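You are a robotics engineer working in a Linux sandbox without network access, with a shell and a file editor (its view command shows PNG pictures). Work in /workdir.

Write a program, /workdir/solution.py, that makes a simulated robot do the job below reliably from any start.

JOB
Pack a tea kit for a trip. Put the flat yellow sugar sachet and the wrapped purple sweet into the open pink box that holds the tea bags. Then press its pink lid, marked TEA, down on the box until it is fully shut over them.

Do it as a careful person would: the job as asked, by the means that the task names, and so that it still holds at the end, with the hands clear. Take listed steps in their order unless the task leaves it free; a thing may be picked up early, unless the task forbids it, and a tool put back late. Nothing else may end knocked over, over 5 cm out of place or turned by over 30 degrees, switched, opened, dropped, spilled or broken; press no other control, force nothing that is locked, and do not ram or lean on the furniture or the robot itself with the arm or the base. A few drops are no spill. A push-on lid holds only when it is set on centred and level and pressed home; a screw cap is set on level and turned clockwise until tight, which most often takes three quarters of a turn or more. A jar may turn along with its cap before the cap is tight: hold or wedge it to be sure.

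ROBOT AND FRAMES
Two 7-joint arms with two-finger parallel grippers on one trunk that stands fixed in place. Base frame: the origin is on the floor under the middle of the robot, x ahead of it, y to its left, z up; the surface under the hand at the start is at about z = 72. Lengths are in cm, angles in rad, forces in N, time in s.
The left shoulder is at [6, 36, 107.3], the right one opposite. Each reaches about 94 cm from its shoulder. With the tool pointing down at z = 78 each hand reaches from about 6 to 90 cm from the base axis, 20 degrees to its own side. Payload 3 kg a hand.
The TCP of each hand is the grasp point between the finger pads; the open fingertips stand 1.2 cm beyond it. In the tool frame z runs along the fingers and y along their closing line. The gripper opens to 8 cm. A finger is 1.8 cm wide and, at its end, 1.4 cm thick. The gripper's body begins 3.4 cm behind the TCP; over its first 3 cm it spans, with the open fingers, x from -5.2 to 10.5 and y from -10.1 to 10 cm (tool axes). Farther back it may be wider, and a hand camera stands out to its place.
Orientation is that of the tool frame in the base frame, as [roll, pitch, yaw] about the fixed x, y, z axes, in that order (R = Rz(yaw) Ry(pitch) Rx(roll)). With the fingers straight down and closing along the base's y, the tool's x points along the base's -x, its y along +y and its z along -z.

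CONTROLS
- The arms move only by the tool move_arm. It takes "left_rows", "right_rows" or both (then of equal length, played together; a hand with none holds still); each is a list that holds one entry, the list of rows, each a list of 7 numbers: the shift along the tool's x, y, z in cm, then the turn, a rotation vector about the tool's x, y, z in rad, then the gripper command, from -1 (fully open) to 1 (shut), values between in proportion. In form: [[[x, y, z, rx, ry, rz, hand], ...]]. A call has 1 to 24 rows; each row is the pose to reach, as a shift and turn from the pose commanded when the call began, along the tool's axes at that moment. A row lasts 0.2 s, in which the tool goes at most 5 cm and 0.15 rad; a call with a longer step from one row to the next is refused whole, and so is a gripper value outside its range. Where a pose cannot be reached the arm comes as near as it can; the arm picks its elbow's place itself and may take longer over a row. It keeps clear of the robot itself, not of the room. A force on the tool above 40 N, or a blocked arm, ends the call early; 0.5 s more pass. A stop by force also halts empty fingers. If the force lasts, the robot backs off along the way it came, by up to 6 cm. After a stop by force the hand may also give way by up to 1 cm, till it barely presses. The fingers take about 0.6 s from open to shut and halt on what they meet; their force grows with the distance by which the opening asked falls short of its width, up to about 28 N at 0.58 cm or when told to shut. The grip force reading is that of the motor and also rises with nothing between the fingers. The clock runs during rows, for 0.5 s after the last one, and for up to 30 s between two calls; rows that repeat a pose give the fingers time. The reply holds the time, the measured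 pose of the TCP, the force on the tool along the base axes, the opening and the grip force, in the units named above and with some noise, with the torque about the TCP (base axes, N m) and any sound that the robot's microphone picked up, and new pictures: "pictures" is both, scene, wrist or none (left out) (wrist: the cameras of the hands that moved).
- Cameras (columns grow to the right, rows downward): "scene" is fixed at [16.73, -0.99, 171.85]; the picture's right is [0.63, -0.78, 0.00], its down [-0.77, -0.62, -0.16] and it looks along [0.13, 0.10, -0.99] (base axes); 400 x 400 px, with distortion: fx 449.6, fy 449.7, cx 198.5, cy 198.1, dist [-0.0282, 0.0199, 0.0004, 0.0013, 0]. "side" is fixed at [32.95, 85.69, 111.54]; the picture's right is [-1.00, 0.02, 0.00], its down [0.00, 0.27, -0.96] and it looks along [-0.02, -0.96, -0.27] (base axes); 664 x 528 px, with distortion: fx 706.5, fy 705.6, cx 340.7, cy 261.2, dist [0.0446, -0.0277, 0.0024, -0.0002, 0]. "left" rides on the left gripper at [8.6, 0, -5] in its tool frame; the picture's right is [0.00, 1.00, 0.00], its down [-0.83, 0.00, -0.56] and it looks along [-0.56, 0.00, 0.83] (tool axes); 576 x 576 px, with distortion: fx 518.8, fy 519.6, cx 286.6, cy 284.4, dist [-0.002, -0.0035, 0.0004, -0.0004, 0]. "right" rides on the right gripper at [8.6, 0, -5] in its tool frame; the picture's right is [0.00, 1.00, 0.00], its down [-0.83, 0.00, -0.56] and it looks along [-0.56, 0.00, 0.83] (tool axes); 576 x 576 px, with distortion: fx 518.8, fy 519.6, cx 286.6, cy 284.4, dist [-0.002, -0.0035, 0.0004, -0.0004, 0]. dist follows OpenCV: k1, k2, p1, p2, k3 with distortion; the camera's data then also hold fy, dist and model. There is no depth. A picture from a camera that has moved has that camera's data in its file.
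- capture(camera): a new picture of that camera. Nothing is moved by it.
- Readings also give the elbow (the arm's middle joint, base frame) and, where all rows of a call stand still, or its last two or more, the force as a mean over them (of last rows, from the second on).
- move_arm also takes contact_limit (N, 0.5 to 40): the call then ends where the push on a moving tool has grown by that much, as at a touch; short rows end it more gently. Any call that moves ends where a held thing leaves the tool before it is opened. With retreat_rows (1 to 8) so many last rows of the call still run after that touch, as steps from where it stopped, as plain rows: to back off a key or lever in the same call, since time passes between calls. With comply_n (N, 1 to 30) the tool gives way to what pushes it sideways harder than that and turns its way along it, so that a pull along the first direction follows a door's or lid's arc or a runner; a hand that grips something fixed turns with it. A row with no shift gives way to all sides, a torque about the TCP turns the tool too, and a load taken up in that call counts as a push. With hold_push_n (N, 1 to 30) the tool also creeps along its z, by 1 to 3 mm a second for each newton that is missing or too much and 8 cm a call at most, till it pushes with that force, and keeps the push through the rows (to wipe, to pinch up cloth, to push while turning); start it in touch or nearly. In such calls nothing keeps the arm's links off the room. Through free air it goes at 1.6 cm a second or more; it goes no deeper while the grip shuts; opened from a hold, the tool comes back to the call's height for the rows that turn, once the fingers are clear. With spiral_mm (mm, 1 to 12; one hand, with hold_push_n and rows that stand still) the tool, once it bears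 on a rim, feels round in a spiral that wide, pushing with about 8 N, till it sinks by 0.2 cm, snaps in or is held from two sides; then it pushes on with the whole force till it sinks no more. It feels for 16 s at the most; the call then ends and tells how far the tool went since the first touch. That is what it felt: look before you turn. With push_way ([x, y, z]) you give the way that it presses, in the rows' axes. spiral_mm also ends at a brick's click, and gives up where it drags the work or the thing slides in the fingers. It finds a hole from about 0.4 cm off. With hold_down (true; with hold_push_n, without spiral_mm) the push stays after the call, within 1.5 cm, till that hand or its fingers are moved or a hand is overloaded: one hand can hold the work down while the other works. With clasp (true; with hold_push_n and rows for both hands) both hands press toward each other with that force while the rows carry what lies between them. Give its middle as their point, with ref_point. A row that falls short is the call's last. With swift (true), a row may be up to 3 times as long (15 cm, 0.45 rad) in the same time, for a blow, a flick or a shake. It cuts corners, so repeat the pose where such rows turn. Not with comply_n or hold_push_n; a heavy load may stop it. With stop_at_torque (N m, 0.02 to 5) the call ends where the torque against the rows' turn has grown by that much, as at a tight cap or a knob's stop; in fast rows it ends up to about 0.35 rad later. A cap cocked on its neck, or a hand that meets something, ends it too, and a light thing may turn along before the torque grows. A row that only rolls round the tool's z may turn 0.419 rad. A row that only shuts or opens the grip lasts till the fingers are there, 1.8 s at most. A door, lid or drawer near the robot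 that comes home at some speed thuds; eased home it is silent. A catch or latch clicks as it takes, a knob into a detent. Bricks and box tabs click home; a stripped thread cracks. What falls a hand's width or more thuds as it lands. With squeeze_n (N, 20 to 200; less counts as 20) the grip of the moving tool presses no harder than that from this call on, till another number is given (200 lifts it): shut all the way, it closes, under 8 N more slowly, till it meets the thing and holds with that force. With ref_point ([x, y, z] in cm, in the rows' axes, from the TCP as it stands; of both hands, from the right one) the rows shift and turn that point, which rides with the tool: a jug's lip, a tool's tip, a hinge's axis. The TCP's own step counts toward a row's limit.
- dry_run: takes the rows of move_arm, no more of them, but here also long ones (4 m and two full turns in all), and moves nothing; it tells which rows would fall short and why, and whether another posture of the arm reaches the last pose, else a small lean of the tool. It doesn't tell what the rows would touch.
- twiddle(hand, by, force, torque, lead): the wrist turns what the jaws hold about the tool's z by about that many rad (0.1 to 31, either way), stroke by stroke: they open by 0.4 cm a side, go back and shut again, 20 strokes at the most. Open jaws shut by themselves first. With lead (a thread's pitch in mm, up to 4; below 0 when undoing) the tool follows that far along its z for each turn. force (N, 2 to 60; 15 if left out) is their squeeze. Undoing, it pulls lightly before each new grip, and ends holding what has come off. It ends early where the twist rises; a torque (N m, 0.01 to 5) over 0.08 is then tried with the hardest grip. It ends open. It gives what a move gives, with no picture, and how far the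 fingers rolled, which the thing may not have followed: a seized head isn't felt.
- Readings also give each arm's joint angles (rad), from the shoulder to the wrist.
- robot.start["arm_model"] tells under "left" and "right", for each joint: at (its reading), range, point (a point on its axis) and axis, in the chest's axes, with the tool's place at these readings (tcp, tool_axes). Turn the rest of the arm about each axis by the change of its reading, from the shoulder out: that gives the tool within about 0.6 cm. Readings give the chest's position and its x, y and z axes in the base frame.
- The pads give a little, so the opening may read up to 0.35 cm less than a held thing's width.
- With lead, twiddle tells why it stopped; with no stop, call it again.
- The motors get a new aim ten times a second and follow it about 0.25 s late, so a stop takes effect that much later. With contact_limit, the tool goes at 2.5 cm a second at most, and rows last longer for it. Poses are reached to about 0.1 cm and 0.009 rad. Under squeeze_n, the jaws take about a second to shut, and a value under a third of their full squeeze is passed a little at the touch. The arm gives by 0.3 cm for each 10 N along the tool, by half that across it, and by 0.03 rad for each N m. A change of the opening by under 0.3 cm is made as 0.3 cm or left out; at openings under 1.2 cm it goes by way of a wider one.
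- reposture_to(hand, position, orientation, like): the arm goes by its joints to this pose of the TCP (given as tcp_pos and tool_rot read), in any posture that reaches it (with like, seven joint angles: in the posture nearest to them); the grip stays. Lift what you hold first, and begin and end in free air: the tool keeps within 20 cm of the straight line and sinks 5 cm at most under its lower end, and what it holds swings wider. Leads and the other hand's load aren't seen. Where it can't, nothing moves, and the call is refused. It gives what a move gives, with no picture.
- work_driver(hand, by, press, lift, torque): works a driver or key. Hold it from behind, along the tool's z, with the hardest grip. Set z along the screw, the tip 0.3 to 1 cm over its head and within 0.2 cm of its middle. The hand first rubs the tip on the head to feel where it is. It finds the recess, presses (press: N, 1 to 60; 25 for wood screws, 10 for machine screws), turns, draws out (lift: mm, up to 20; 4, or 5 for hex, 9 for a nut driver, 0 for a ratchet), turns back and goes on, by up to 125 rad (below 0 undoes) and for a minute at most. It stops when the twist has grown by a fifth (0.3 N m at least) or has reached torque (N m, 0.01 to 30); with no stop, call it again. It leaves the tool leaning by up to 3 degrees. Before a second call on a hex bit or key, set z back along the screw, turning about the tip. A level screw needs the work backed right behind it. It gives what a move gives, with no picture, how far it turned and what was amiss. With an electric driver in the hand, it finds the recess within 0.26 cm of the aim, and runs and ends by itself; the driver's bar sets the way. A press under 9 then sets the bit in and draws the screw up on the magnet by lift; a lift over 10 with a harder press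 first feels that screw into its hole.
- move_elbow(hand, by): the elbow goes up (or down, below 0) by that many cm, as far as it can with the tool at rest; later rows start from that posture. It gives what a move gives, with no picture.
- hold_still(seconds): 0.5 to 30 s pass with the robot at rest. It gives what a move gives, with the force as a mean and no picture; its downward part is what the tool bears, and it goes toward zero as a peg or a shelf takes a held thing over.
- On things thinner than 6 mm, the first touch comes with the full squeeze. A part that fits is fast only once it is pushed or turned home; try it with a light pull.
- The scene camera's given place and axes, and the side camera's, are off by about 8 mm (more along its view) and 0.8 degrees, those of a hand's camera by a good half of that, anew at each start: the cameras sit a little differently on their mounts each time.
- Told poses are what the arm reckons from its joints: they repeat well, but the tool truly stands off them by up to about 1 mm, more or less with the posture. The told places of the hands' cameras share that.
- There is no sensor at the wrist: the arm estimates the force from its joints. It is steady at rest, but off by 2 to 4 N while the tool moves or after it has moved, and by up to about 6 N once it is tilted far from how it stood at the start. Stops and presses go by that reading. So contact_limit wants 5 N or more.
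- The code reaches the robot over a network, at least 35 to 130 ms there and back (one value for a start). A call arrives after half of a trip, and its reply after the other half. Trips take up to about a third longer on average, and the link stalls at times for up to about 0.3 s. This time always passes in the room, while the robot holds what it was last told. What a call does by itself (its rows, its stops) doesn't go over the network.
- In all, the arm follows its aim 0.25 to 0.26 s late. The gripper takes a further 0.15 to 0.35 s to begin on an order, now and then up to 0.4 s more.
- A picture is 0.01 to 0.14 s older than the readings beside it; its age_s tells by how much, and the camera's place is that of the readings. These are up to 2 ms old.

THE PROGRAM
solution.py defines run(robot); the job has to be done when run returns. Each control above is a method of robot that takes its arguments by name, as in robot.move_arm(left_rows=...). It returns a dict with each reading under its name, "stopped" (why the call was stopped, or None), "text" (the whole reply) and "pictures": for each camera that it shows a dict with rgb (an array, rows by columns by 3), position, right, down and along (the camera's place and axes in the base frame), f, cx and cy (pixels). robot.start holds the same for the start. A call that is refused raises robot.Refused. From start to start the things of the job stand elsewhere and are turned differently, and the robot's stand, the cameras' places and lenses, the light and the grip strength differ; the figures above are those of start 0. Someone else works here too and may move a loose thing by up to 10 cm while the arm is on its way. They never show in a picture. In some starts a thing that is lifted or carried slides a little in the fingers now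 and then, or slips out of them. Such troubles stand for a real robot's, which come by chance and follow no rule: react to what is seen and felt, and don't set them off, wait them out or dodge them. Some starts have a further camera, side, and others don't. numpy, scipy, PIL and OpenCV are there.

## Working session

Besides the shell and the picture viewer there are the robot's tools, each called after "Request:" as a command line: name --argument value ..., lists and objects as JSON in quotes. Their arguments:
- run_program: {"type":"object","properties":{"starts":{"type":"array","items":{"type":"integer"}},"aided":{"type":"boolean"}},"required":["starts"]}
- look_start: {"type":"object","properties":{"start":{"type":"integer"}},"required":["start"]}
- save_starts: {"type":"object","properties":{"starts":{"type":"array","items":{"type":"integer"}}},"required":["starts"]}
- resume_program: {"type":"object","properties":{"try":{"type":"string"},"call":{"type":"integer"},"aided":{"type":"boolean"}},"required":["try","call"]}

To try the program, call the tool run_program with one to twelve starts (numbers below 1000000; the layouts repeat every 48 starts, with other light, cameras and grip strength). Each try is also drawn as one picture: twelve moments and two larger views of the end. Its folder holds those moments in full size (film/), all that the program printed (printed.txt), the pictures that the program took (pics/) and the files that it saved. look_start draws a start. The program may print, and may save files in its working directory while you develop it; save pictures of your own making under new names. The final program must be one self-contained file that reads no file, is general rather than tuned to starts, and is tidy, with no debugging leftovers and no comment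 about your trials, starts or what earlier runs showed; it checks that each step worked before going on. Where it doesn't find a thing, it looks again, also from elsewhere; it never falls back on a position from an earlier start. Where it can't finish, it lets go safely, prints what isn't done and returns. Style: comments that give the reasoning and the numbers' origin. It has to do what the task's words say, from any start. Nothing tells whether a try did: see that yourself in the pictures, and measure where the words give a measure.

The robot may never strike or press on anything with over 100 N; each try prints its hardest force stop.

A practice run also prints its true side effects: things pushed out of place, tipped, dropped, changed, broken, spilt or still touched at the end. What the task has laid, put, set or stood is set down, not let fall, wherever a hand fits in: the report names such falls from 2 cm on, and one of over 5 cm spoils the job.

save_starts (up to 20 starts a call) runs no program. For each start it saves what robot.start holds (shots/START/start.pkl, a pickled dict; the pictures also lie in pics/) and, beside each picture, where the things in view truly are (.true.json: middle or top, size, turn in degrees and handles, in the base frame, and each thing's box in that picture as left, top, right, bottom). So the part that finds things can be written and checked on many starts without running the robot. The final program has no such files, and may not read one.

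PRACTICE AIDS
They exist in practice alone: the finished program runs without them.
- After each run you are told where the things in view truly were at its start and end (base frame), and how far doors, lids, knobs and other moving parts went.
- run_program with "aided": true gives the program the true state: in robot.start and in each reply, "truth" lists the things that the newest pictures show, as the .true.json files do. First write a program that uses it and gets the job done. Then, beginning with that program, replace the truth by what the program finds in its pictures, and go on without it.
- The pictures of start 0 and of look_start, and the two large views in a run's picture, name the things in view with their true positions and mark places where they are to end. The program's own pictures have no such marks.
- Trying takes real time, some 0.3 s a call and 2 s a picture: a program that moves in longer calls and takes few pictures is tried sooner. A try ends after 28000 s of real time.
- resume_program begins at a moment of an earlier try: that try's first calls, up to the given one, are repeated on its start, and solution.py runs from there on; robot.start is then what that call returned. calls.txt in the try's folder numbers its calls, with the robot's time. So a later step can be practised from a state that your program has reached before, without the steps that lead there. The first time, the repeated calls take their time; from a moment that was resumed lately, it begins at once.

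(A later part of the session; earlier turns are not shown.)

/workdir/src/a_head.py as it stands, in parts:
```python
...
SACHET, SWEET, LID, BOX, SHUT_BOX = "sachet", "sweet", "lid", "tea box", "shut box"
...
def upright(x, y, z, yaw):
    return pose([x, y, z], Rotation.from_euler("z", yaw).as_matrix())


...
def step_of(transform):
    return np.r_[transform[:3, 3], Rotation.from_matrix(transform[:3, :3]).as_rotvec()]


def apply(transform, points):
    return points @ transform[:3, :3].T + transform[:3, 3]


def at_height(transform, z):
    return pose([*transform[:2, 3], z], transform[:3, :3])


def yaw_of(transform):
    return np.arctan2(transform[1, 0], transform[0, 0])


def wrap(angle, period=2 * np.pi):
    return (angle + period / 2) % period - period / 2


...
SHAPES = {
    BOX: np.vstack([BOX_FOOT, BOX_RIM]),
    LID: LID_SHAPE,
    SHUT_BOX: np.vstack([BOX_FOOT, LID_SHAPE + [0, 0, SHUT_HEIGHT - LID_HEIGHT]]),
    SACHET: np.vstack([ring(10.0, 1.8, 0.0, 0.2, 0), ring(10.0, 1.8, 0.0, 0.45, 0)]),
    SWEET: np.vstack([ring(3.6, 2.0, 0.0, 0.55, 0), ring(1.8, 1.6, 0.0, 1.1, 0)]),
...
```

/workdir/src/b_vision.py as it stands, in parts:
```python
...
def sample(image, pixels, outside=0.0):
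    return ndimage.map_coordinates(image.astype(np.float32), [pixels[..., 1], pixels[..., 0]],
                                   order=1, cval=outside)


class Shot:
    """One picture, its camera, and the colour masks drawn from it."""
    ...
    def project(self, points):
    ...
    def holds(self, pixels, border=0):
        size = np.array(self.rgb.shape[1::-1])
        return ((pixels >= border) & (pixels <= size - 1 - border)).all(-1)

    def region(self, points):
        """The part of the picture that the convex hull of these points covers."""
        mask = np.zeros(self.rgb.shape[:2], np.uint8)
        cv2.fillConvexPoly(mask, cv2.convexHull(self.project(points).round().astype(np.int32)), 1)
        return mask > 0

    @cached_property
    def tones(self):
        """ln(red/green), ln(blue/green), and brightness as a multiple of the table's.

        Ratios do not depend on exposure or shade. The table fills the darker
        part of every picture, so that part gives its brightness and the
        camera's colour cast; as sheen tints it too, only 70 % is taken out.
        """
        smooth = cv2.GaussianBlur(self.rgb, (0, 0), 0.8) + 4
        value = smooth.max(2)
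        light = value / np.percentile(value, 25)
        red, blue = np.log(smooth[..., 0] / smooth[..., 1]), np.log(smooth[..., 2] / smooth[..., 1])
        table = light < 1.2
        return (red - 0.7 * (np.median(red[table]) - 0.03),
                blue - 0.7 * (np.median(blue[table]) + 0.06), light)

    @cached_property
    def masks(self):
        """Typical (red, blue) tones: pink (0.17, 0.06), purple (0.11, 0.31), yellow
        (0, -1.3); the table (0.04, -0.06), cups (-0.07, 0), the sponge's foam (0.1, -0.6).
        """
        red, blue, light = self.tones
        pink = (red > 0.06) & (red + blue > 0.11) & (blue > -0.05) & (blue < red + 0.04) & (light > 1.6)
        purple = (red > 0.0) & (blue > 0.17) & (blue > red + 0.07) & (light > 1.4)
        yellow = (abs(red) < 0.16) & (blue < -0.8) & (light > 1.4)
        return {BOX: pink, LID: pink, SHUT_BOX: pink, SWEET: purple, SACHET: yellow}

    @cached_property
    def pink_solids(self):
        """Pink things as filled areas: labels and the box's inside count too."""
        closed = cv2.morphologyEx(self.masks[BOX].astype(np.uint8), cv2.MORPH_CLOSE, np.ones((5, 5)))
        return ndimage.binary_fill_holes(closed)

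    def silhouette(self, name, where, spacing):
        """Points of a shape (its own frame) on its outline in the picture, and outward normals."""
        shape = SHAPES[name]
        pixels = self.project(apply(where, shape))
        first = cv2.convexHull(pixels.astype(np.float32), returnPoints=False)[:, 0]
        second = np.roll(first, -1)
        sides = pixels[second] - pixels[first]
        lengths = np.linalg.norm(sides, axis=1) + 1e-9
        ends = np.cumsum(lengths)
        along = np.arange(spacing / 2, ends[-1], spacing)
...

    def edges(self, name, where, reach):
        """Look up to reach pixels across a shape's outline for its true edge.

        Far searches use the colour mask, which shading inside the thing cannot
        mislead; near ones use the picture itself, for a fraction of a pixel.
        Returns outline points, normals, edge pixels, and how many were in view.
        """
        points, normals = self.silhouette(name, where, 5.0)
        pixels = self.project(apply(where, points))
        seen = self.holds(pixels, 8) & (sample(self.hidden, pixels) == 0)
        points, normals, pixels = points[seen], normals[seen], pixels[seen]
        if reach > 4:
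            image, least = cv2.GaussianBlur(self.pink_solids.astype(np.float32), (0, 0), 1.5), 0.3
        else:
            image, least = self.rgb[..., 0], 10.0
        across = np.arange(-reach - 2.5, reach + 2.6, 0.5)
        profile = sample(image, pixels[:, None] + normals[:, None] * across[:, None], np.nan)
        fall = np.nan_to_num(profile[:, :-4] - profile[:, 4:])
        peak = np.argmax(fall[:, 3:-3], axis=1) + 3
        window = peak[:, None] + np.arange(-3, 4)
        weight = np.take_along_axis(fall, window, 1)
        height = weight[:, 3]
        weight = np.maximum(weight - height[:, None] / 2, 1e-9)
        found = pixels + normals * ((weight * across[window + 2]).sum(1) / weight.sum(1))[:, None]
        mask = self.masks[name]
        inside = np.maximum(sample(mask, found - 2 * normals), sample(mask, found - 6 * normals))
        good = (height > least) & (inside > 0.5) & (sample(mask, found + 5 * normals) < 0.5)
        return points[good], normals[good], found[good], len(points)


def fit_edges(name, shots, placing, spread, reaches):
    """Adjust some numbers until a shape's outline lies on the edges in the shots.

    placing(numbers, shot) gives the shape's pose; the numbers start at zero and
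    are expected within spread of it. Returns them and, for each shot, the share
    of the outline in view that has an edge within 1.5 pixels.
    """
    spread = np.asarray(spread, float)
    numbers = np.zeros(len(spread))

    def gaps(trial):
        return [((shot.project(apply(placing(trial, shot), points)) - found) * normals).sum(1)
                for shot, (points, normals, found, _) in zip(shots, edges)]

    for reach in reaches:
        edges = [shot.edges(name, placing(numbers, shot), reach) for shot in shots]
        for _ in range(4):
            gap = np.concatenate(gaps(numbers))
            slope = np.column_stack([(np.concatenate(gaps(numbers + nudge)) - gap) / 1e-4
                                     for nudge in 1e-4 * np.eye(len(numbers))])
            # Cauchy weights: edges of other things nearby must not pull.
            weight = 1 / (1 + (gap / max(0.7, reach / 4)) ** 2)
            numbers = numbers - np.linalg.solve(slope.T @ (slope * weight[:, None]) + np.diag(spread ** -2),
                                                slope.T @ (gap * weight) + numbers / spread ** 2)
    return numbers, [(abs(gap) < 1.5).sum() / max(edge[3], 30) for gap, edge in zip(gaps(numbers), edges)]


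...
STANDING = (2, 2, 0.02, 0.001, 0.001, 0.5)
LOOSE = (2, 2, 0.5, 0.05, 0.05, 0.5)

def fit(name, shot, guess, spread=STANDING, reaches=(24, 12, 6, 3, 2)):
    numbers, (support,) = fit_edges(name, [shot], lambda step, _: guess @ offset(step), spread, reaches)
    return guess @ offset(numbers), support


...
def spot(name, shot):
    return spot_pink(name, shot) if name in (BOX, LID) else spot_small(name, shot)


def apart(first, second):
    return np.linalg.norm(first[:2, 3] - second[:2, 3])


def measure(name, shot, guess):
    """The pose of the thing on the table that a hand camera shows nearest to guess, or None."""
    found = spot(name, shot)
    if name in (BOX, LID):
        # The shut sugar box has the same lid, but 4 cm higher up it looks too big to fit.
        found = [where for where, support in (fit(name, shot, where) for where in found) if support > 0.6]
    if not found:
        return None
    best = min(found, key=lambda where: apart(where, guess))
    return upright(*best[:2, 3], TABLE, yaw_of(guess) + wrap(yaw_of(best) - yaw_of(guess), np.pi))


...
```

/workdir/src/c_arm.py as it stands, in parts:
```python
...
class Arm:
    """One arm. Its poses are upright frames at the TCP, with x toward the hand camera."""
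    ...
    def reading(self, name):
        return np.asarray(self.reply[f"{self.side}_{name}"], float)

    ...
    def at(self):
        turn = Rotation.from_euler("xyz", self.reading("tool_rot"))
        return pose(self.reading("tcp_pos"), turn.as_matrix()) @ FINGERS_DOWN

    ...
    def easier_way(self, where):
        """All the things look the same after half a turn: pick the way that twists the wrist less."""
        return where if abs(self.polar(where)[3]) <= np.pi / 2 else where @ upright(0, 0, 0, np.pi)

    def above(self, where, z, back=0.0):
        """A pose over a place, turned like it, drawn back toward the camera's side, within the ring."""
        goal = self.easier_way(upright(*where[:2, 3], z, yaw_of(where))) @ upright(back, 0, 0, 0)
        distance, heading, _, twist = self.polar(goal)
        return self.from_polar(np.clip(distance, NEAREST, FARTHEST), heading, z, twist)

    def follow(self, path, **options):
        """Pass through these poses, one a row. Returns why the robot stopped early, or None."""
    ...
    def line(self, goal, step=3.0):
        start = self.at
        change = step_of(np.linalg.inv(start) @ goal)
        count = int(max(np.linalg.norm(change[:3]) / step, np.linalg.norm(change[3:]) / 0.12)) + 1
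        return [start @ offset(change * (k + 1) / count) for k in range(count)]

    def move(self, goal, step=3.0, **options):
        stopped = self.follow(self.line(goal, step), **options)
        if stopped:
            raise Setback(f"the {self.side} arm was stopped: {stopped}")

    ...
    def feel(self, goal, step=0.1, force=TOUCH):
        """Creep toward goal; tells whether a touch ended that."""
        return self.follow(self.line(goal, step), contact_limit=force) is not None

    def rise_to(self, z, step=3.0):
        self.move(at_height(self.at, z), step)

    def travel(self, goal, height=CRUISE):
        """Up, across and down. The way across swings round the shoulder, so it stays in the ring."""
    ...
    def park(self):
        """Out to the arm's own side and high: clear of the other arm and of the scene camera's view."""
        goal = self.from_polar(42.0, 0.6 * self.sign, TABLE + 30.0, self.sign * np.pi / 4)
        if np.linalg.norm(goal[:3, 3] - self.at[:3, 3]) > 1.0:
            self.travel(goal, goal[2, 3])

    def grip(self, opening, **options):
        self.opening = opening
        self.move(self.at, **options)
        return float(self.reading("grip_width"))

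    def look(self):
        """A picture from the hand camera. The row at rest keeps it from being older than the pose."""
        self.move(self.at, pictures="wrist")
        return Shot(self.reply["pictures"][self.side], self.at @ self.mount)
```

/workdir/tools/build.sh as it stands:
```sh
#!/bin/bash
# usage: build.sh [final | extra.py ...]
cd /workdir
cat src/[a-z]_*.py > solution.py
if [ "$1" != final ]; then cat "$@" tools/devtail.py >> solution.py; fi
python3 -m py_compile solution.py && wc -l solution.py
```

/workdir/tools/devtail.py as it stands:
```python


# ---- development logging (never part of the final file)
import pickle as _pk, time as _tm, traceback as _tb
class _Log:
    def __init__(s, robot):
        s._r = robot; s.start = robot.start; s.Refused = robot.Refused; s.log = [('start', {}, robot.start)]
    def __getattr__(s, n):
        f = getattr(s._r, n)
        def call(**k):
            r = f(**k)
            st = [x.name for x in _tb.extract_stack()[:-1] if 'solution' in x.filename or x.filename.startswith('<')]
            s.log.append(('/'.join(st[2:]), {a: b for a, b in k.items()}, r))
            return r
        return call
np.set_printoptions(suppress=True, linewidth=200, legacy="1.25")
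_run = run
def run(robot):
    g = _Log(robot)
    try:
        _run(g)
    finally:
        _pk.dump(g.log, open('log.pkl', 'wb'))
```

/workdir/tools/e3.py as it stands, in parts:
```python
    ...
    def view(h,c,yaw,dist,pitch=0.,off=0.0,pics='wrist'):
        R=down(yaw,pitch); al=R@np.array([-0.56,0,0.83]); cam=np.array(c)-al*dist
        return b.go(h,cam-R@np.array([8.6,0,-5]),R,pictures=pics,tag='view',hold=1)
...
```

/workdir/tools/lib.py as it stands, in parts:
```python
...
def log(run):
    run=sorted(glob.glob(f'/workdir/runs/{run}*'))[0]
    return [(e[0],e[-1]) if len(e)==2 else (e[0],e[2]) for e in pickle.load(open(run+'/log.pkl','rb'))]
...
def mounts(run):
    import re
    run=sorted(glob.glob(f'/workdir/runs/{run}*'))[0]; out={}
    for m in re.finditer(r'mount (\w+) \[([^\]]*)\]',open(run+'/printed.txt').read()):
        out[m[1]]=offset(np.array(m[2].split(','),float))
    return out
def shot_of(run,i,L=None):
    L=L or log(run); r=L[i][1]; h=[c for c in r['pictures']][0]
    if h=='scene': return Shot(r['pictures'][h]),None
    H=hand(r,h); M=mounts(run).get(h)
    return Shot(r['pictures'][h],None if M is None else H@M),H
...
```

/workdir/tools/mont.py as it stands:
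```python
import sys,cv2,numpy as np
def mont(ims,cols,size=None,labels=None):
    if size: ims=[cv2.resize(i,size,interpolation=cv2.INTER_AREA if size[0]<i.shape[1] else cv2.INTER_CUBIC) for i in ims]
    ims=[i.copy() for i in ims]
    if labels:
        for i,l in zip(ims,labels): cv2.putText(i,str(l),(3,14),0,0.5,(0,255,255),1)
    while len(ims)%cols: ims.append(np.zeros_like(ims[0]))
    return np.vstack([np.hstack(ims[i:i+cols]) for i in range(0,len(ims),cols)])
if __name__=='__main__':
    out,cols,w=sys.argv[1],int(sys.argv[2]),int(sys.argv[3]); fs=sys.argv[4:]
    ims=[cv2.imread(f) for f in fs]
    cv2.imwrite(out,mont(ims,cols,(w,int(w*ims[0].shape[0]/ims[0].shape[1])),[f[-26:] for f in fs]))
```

View /workdir/tmp/a.png

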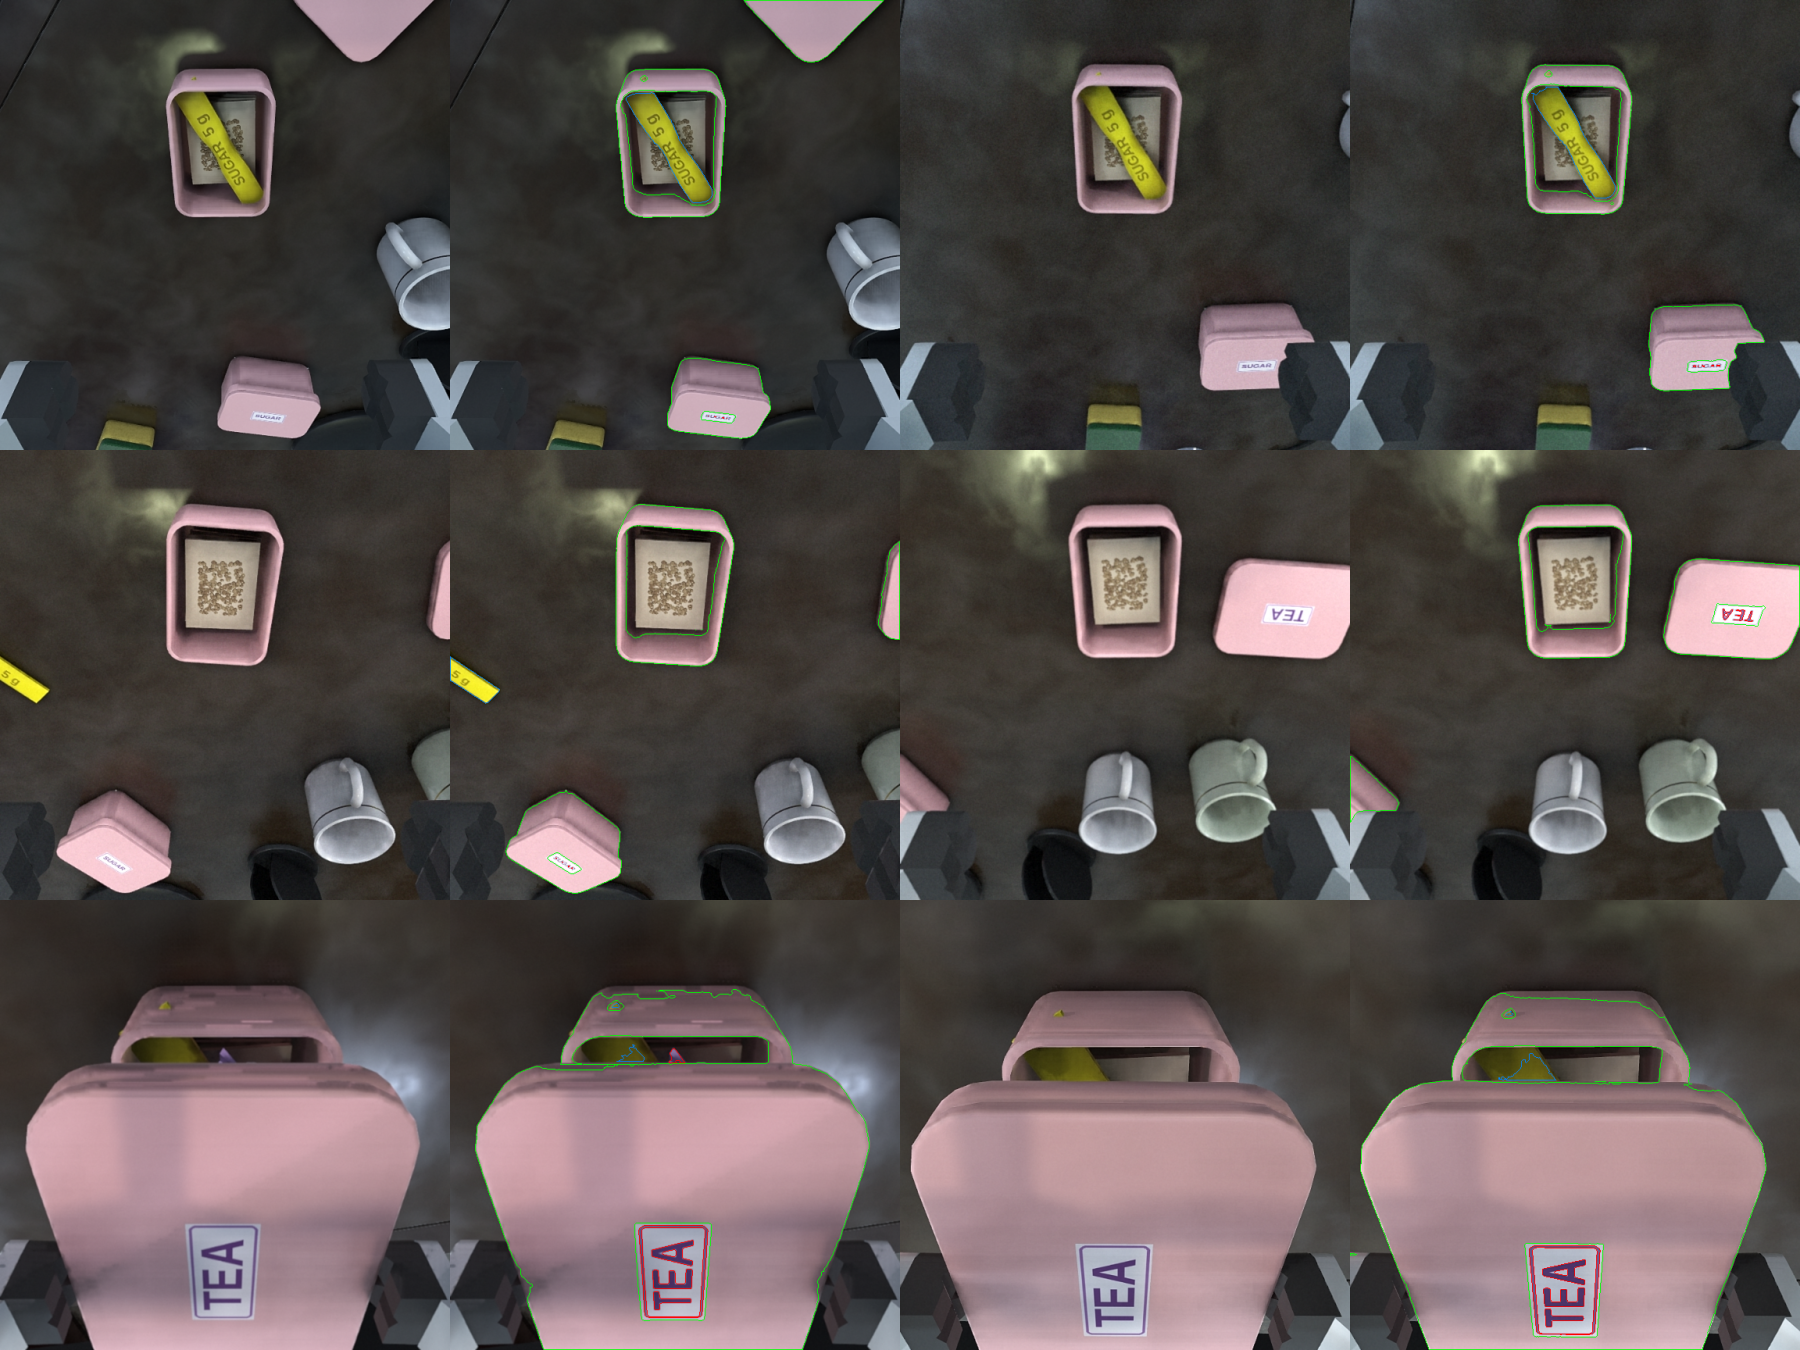

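```bash
cd /workdir; python3 - <<'E'
p='src/b_vision.py'; s=open(p).read()
a=s.index('    @cached_property\n    def tones'); b=s.index('    @cached_property\n    def pink_solids')
s=s[:a]+'''    @cached_property
    def tones(self):
        """ln(red/green), ln(blue/green), and brightness as a multiple of the table's.

        Ratios do not depend on exposure or shade. The table is the darker part
        of what is not pink, so that part gives its brightness and the camera's
        colour cast; as sheen tints it too, only 70 % of the cast is taken out.
        """
        smooth = cv2.GaussianBlur(self.rgb, (0, 0), 0.8) + 4
        value = smooth.max(2)
        red, blue = np.log(smooth[..., 0] / smooth[..., 1]), np.log(smooth[..., 2] / smooth[..., 1])
        dark = np.percentile(value, 20)
        table = value < 1.25 * dark
        red = red - 0.7 * (np.median(red[table]) - 0.03)
        blue = blue - 0.7 * (np.median(blue[table]) + 0.06)
        return red, blue, value / np.percentile(value[table | (red + blue < 0.11)], 25)

    @cached_property
    def rosy(self):
        """Pink in hue, however dark: shaded walls, but also their mirror image in the table."""
        red, blue, _ = self.tones
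        return (red > 0.06) & (red + blue > 0.11) & (blue > -0.05) & (blue < red + 0.04)

    @cached_property
    def masks(self):
        """Typical (red, blue) tones: pink (0.17, 0.06), purple (0.11, 0.31), yellow
        (0, -1.3); the table (0.04, -0.06), cups (-0.07, 0), the sponge's foam (0.1, -0.6).
        """
        red, blue, light = self.tones
        pink = self.rosy & (light > 1.6)
        purple = (red > 0.0) & (blue > 0.17) & (blue > red + 0.07) & (light > 1.4)
        yellow = (abs(red) < 0.16) & (blue < -0.8) & (light > 1.1)
        return {BOX: pink, LID: pink, SHUT_BOX: pink, SWEET: purple, SACHET: yellow}

'''+s[b:]
a=s.index('    def edges('); b=s.index('def fit_edges')
s=s[:a]+'''    def edges(self, name, where, reach):
        """Look up to reach pixels across a pink shape's outline for its true edge.

        That is the steepest drop in brightness from something rosy to something
        not pink. Drops are compared as ratios, so the shaded foot of a wall wins
        over a crease higher up. Returns outline points, their normals, the edge
        pixels, and how many points were in view.
        """
        points, normals = self.silhouette(name, where, 5.0)
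        pixels = self.project(apply(where, points))
        seen = self.holds(pixels, 8) & (sample(self.hidden, pixels) == 0)
        points, normals, pixels = points[seen], normals[seen], pixels[seen]
        across = np.arange(-reach - 1.5, reach + 1.6, 0.5)

        def profile(image, shift):
            return sample(image, pixels[:, None] + normals[:, None] * (across + shift)[:, None], np.nan)

        bright = cv2.GaussianBlur(self.rgb[..., 0], (0, 0), 0.7) + 4
        before, after = profile(bright, -1), profile(bright, 1)
        drop = np.nan_to_num(before - after)
        valid = ((np.fmax(profile(self.rosy, -2), profile(self.rosy, -6)) > 0.5) & (drop > 6)
                 & (profile(self.tones[2], -3) > 1.0) & (profile(self.masks[name], 5) < 0.5))
        merit = np.where(valid, drop / np.nan_to_num(before + after, nan=1.0), 0)[:, 3:-3]
        window = merit.argmax(1)[:, None] + np.arange(7)
        weight = np.take_along_axis(drop, window, 1)
        weight = np.maximum(weight - weight.max(1, keepdims=True) / 2, 1e-9)
        found = pixels + normals * ((weight * across[window]).sum(1) / weight.sum(1))[:, None]
        good = merit.any(1)
        return points[good], normals[good], found[good], len(points)


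'''+s[b:]
s=s.replace("(fit(name, shot, where) for where in found)","(fit(name, shot, where, ROUGHLY_STANDING) for where in found)")
s=s.replace("LOOSE = (2, 2, 0.5, 0.05, 0.05, 0.5)","ROUGHLY_STANDING = (2, 2, 0.15, 0.002, 0.002, 0.5)\nIN_HAND = (1, 0.1, 0.2, 0.01, 0.1, 0.02)")
open(p,'w').write(s)
E
cat > tools/t_fit.py <<'E'
from lib import *
def tr(r,n):
    for x in r.get('truth',[]):
        if x['name']==n and 'centre' in x: return x
runs=sys.argv[1:]
for run in runs:
    L=log(run); print('==',run); n=0; held=None; box=lid=None
    for i,(t,r) in enumerate(L):
        x=tr(r,'pink tea box'); 
        if x: box=upright(*x['centre'][:2],72,np.radians(x['yaw']))
        x=tr(r,'pink tea box lid')
        if x: lid=upright(*x['centre'][:2],x['centre'][2]-0.55,np.radians(x['yaw']))
        if i==0 or not r.get('pictures') or 'scene' in r['pictures']: continue
        sh,H=shot_of(run,i,L); out=''
        if 'find' in t and apart(H,box)<4 and n<3:
            n+=1; sh=Shot(list(r['pictures'].values())[0])
            out=' find '+str([(w[:2,3].round(1).tolist(),round(float(s),2),round(float(w[2,3]),2)) for w,s in (fit(BOX,sh,w,ROUGHLY_STANDING) for w in spot(BOX,sh))])
        elif 'shut' in t and 'look_again' in t:
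            T,s=fit(LID,sh,lid,ROUGHLY_STANDING); out=f' lid {step_of(np.linalg.inv(lid)@T)[[0,1,2,5]]} {s:.2f}'
        elif 'shut' in t and 'check_hold' in t:
            if held is None: held=upright(0,0,-1.5,0)
            T,s=fit(LID,sh,H@held,IN_HAND,(40,20,8,3,2)); held=np.linalg.inv(H)@T; out=f' held {step_of(held)} {s:.2f}'
            if 'pick' not in t:
                sh.hidden=ndimage.binary_dilation(sh.region(apply(T,SHAPES[LID])),iterations=10)
                B,s=fit(BOX,sh,box); rel=step_of(np.linalg.inv(T)@B@upright(0,0,0,np.pi*(abs(wrap(yaw_of(T)-yaw_of(B)))>1.5)))
                out+=f' box-in-lid {rel[[0,1,2,5]]} {s:.2f}'
        elif 'bring/check_hold' in t:
            B,s=fit(BOX,sh,box); out=f' box {step_of(np.linalg.inv(box)@B)[[0,1,2,5]]} {s:.2f}'
        if out: print(i,out)
E
python3 tools/t_fit.py 010_start0 010_start1 010_start2 010_start3 010_start5 010_start6 010_start7
```

```text
== 010_start0
6  find [([26.8, 1.7], 1.0, 71.84)]
10  find [([26.8, 1.8], 1.0, 71.82)]
35  box [ 0.04   0.047 -0.016  0.006] 0.87
37  box [ 0.031  0.036 -0.015  0.004] 0.77
60  box [ 0.034  0.034 -0.017  0.004] 0.87
62  box [0.024 0.014 0.017 0.003] 0.76
73  lid [0.054 0.028 0.029 0.002] 1.00
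75  lid [0.045 0.042 0.042 0.003] 0.99
81  held [ 0.014  0.01  -1.485 -0.     0.004 -0.002] 0.97
85  held [ 0.018  0.01  -1.482 -0.001  0.004 -0.001] 0.92 box-in-lid [ 0.059 -0.11  -8.1    0.   ] 1.00
87  held [ 0.026  0.008 -1.482  0.     0.006 -0.001] 0.68 box-in-lid [-0.039 -0.033 -5.079 -0.001] 1.00
94  held [ 0.026  0.008 -1.482  0.     0.006 -0.001] 0.68 box-in-lid [-0.04  -0.036 -4.862  0.003] 1.00
96  held [ 0.025  0.008 -1.482  0.     0.006 -0.001] 0.68 box-in-lid [ 0.073 -0.028 -4.057  0.002] 1.00
98  held [ 0.029  0.008 -1.466  0.002  0.006 -0.001] 0.67 box-in-lid [ 0.054 -0.006 -3.936  0.001] 1.00
== 010_start1
7  find [([33.4, 14.1], 1.0, 72.14), ([33.0, 26.5], 0.49, 71.99)]
11  find [([33.5, 14.0], 1.0, 72.13), ([33.0, 26.4], 0.48, 72.09)]
36  box [-0.01  -0.01   0.025 -0.005] 0.79
38  box [-0.027  0.001  0.004 -0.005] 0.69
53  find [([34.1, 13.6], 1.0, 71.1)]
== 010_start2
6  find [([41.5, 8.6], 1.0, 71.31)]
10  find [([41.5, 8.6], 1.0, 71.32), ([60.9, -4.7], 0.42, 72.08)]
14  find [([41.5, 8.6], 1.0, 71.33), ([60.9, -4.7], 0.42, 72.11)]
56  box [-0.041  0.02   0.     0.018] 0.84
58  box [-0.049  0.004  0.007  0.018] 0.69
== 010_start3
5  find [([41.4, 12.4], 1.0, 72.12)]
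9  find [([41.4, 12.4], 0.96, 72.12)]
34  box [-0.076 -0.089 -0.012  0.   ] 0.86
36  box [-0.065 -0.083 -0.01   0.001] 0.78
61  box [-0.072 -0.099 -0.002 -0.001] 0.89
63  box [-0.076 -0.106  0.018 -0.001] 0.78
74  lid [ 0.097  0.075  0.032 -0.   ] 1.00
76  lid [0.105 0.07  0.043 0.   ] 0.99
83  held [ 0.029 -0.006 -1.544 -0.002 -0.006 -0.004] 0.97
87  held [ 0.028 -0.007 -1.542 -0.001 -0.005 -0.004] 0.91 box-in-lid [-0.002  0.029 -8.018  0.004] 1.00
89  held [ 0.038 -0.008 -1.541 -0.002 -0.002 -0.003] 0.60 box-in-lid [ 0.031  0.012 -5.134 -0.006] 1.00
92  held [ 0.038 -0.008 -1.541 -0.001 -0.002 -0.003] 0.61 box-in-lid [-0.038  0.004 -4.882  0.001] 1.00
94  held [ 0.039 -0.008 -1.541 -0.001 -0.002 -0.003] 0.61 box-in-lid [ 0.083 -0.019 -4.05  -0.004] 1.00
96  held [ 0.038 -0.009 -1.539 -0.    -0.002 -0.003] 0.61 box-in-lid [ 0.041 -0.016 -3.934 -0.011] 1.00
== 010_start5
6  find [([39.9, 4.4], 0.98, 72.51)]
18  find [([40.0, 4.5], 0.98, 72.5)]
31  find [([40.7, 4.4], 1.0, 71.74)]
60  box [ 0.031  0.005 -0.013 -0.003] 0.85
62  box [ 0.031  0.009 -0.014 -0.003] 0.77
85  box [ 0.03  -0.001 -0.02  -0.004] 0.91
87  box [ 0.041 -0.004  0.012 -0.005] 0.79
98  lid [-0.074  0.035  0.05   0.005] 1.00
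100  lid [-0.08   0.052  0.037  0.003] 0.93
107  held [ 0.167  0.005 -1.581 -0.001  0.001  0.005] 0.85
111  held [ 0.17   0.007 -1.579 -0.003  0.004  0.006] 0.83 box-in-lid [-0.127 -0.079 -7.977  0.002] 0.99
== 010_start6
7  find [([28.3, 16.5], 1.0, 71.79), ([40.4, 26.9], 0.44, 72.0)]
11  find [([28.3, 16.5], 1.0, 71.82), ([40.5, 26.9], 0.41, 72.05)]
36  box [0.036 0.024 0.014 0.004] 0.89
38  box [0.008 0.026 0.037 0.005] 0.76
61  box [0.038 0.016 0.004 0.003] 0.93
63  box [0.012 0.022 0.022 0.003] 0.75
74  lid [-0.05  -0.001  0.016 -0.005] 1.00
76  lid [-0.056  0.005  0.064 -0.004] 0.95
83  held [ 0.01  -0.013 -1.454  0.012 -0.007  0.006] 0.91
88  held [ 0.008 -0.013 -1.454  0.013 -0.007  0.006] 0.79 box-in-lid [ 0.104 -0.034 -7.988  0.011] 0.99
90  held [ 0.019 -0.018 -1.455  0.016 -0.004  0.007] 0.60 box-in-lid [ 0.035 -0.07  -5.022  0.002] 1.00
96  held [ 0.019 -0.017 -1.456  0.015 -0.005  0.006] 0.60 box-in-lid [ 0.009 -0.009 -4.83   0.002] 1.00
98  held [ 0.018 -0.017 -1.456  0.015 -0.005  0.006] 0.58 box-in-lid [ 0.048  0.033 -4.108  0.003] 1.00
100  held [ 0.024 -0.017 -1.445  0.016 -0.012  0.006] 0.60 box-in-lid [ 0.016 -0.014 -3.954  0.001] 1.00
== 010_start7
6  find [([42.8, 11.5], 1.0, 71.44), ([45.5, 21.7], 0.34, 72.03)]
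10  find [([42.8, 11.4], 1.0, 71.45), ([44.2, 23.0], 0.56, 72.05)]
15  find [([42.8, 11.5], 1.0, 71.43), ([44.2, 23.0], 0.55, 72.07)]
143  box [-0.052  0.09  -0.027 -0.001] 0.87
145  box [-0.034  0.084 -0.019 -0.001] 0.75
169  box [ 0.002  0.092  0.028 -0.002] 0.89
171  box [-0.006  0.073  0.032 -0.003] 0.76
182  lid [-0.097 -0.033  0.054  0.006] 0.99
184  lid [-0.141 -0.029  0.053  0.005] 0.97
190  held [ 0.123  0.005 -1.442 -0.002  0.006  0.002] 0.81
194  held [ 0.125  0.007 -1.442 -0.     0.005  0.002] 0.79 box-in-lid [-0.113 -0.119 -8.006  0.008] 0.99
```

```bash
cd /workdir; cat >> tools/devtail.py <<'E'
_print = print
def print(*a, **k):
    with open('dbg.txt', 'a') as f: _print(*a, file=f)
    if not str(a[0]).startswith(' '): _print(*a)
E
sed -i "s#open(run+'/printed.txt').read()#open((glob.glob(run+'/dbg.txt')+[run+'/printed.txt'])[0]).read()#" tools/lib.py
cat > tools/xhead.py <<'E'

NAMES={SACHET:'yellow sugar sachet',SWEET:'wrapped sweet',LID:'pink tea box lid',BOX:'pink tea box'}
def true(r,n):
    x=[t for t in r['truth'] if t['name']==NAMES[n] and 'centre' in t][0]
    if 'corners' in x:
        c=np.array(x['corners']);e=[np.linalg.norm(c[i]-c[(i+1)%4]) for i in range(2)]
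        i=int(np.argmax(e)); v=c[i]-c[i+1]+c[(i+3)%4]-c[(i+2)%4]; yaw=np.arctan2(v[1],v[0])
    else: yaw=np.radians(x['yaw'])
    return upright(*x['centre'],yaw),x
def tell(r,n):
    T,x=true(r,n); return f"{n} {x['centre']} yaw {np.degrees(yaw_of(T)):.0f} tilt {x.get('tilt')} {x.get('foot_top_z',x.get('top_z'))}"
E
cat > tools/x2.py <<'E'

def run(robot):
    a=Arm(robot,'left'); Arm(robot,'right').park()
    spot0=a.easier_way(upright(36,14,80,0)); a.opening=3; a.travel(spot0)
    for step in (0.05,0.1,0.3,1.0):
        out=[]
        for i in range(7):
            a.move(at_height(spot0,73.7+0.013*i+step))
            s=a.follow(a.line(at_height(spot0,72.6-step),step),contact_limit=6)
            out.append((round(a.at[2,3],2),'40N' if s and '40 N' in s else bool(s)))
        print('touch',step,out)
    # lid drag
    a.travel(a.above(true(robot.start,LID)[0],95)); a.look()
    for push,op,d,dyaw in ((8,3,(-6,0),0),(6,0,(3,-3),0),(8,4,(0,4),0.5)):
        T=true(a.reply,LID)[0]; g=a.easier_way(at_height(T,76)); a.opening=op; a.travel(g)
        a.feel(at_height(g,73.8),0.2); print('on lid',a.at[2,3])
        goal=a.at@upright(0,0,0,dyaw); goal[:2,3]+=d
        s=a.follow(a.line(goal,0.7),hold_push_n=push); print('drag',s,a.at[:3,3],a.reading('ft_force'))
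        a.rise_to(84); a.look(); print('drag',push,op,d,T[:2,3],'->',tell(a.reply,LID))
    a.travel(a.above(true(robot.start,SWEET)[0],90)); a.look()
    for name,op,turns in ((SWEET,5,(0.5,0.8,1.05,1.3,1.57)),(SACHET,5,(0.3,0.6))):
        a.travel(a.above(true(robot.start,name)[0],90)); a.look()
        for turn in turns:
            T=true(a.reply,name)[0]; g=a.easier_way(at_height(T,77)@upright(0,0,0,turn)); a.opening=op; a.travel(g,80)
            a.move(at_height(g,73.8),1); a.move(at_height(g,73.4),0.2)
            w=a.grip(1.3 if name==SACHET else 0,squeeze_n=20); a.look(); a.rise_to(75); a.look()
            print('grasp',turn,'w',w,a.reading('gripper_force'),'left over',np.degrees(wrap(yaw_of(true(a.reply,name)[0])-yaw_of(a.at),np.pi)).round(),tell(a.reply,name))
            a.move(at_height(g,73.45),0.5); a.grip(op); a.rise_to(80); a.look()
E
tools/build.sh tools/xhead.py tools/x2.py
```

```text
817 solution.py
```

Request:
run_program --starts '[4]' --aided true

```text
start 4: the program ran to its end; ended at 247 s after 175 calls; force stops 9, the hardest at 40 N; side effects: none; picture: runs/011_start4/film.png
truly, at the start (base frame, cm): yellow sugar sachet middle [45.0, -15.0, 72.3]; pink tea box top [49.5, 3.5, 72.3], turned 8.0 degrees; wrapped sweet middle [34.0, 0.6, 72.5], turned -119.0 degrees; pink tea box middle [49.5, 3.5, 74.3], turned 8.0 degrees; pink sugar box lid middle [66.5, -10.0, 76.5], turned 28.0 degrees; sponge middle [62.0, -33.0, 73.6]; gold-banded cup middle [59.2, 22.8, 75.5], turned 165.0 degrees; pink sugar box middle [66.5, -10.0, 74.3], turned 28.0 degrees; water bottle middle [75.0, -36.0, 82.6], turned -90.0 degrees; gold-banded cup middle [61.6, 12.6, 75.5], turned 175.0 degrees; pink tea box lid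 middle [44.0, 24.0, 72.5], turned -90.0 degrees; tea bag middle [49.5, 3.5, 74.4]; tea bag middle [49.5, 3.5, 73.6]; tea bag middle [49.5, 3.5, 72.8]; kettle base contact middle [86.5, -13.0, 74.6], slid to -0.0 (shut 0.0, open 0.4); small paper scrap middle [75.4, 37.7, 72.1], its own corners [[74.9, 38.8, 72.1], [74.9, 36.6, 72.1], [75.9, 36.6, 72.1], [75.9, 38.8, 72.0]], 100% lying open
truly, at the end (base frame, cm): yellow sugar sachet middle [45.1, -15.0, 72.4]; wrapped sweet middle [33.9, 0.6, 72.5], turned -90.0 degrees; pink tea box middle [49.5, 3.5, 74.3], turned 8.0 degrees; tea bag middle [49.5, 3.5, 74.4]; pink sugar box lid middle [66.5, -10.0, 76.5], turned 28.0 degrees; pink sugar box middle [66.5, -10.0, 74.3], turned 28.0 degrees; sponge middle [62.0, -33.0, 73.6]; gold-banded cup middle [61.6, 12.6, 75.5], turned 175.0 degrees; teaspoon middle [64.0, -46.0, 72.7], turned -1.0 degrees; black napkin holder middle [77.5, 6.5, 75.7], turned -140.0 degrees; pink tea box lid middle [44.1, 24.3, 72.5], turned -87.0 degrees; teaspoon middle [65.0, -51.0, 72.7], turned 3.0 degrees; gold-banded cup middle [59.2, 22.8, 75.5], turned 165.0 degrees; black kettle base middle [86.5, -13.0, 73.2], turned -90.0 degrees
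truly, parts that move: kettle base contact slides from 0 (shut) to 4 (open) mm: -0 at the start, -0 to -0 on the way, -0 at the end
touch 0.05 [(73.23, True), (73.23, True), (73.23, True), (73.23, True), (73.25, True), (73.22, True), (73.24, True)]
touch 0.1 [(73.22, True), (73.22, True), (73.25, True), (73.24, True), (73.23, True), (73.24, True), (73.24, True)]
touch 0.3 [(73.23, True), (73.23, True), (73.24, True), (73.23, '40N'), (73.24, True), (73.23, True), (73.24, True)]
touch 1.0 [(73.25, True), (73.24, '40N'), (73.24, '40N'), (73.28, '40N'), (73.23, '40N'), (73.24, True), (73.28, '40N')]
on lid 74.35
drag stopped in row 3 (left hand): the force on the tool passed its limit at 40 N (the readings are from after the stop); the commanded pose is now the measured one [43.35 24.   74.33] [-1.2  1.4  0.6]
drag 8 3 (-6, 0) [44. 24.] -> lid [43.5, 24.0, 72.5] yaw -90 tilt 0 [72.0, 73.1]
on lid 74.32
drag stopped in row 4 (left hand): the force on the tool passed its limit at 40 N (the readings are from after the stop); the commanded pose is now the measured one [44.29 23.25 74.33] [0.1 0.4 2.2]
drag 6 0 (3, -3) [43.5 24. ] -> lid [44.0, 23.7, 72.5] yaw -90 tilt 0 [72.0, 73.1]
on lid 74.31
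drag stopped in row 4 (left hand): the force on the tool passed its limit at 40 N (the readings are from after the stop); the commanded pose is now the measured one [43.93 25.38 74.33] [-0.4  0.9  1.7]
drag 8 4 (0, 4) [44.  23.7] -> lid [44.1, 24.3, 72.5] yaw -87 tilt 0 [72.0, 73.1]
grasp 0.5 w 1.54 19.0 left over -0.0 sweet [34.0, 0.5, 74.2] yaw -91 tilt 2 [73.6, 74.8]
grasp 0.8 w 3.8 19.5 left over -45.0 sweet [33.9, 0.5, 74.2] yaw -90 tilt 1 [73.6, 74.8]
grasp 1.05 w 3.95 18.3 left over -60.0 sweet [34.0, 0.6, 74.2] yaw -90 tilt 1 [73.6, 74.8]
grasp 1.3 w 3.84 19.8 left over -74.0 sweet [34.0, 0.6, 74.2] yaw -90 tilt 2 [73.6, 74.8]
grasp 1.57 w 3.51 18.8 left over -90.0 sweet [34.0, 0.6, 74.0] yaw -90 tilt 1 [73.5, 74.6]
grasp 0.3 w 1.2 0.9 left over 5.0 sachet [45.0, -15.1, 74.0] yaw 57 tilt None 74.5
grasp 0.6 w 1.14 1.0 left over 3.0 sachet [45.0, -14.9, 73.9] yaw -90 tilt None 74.5
```

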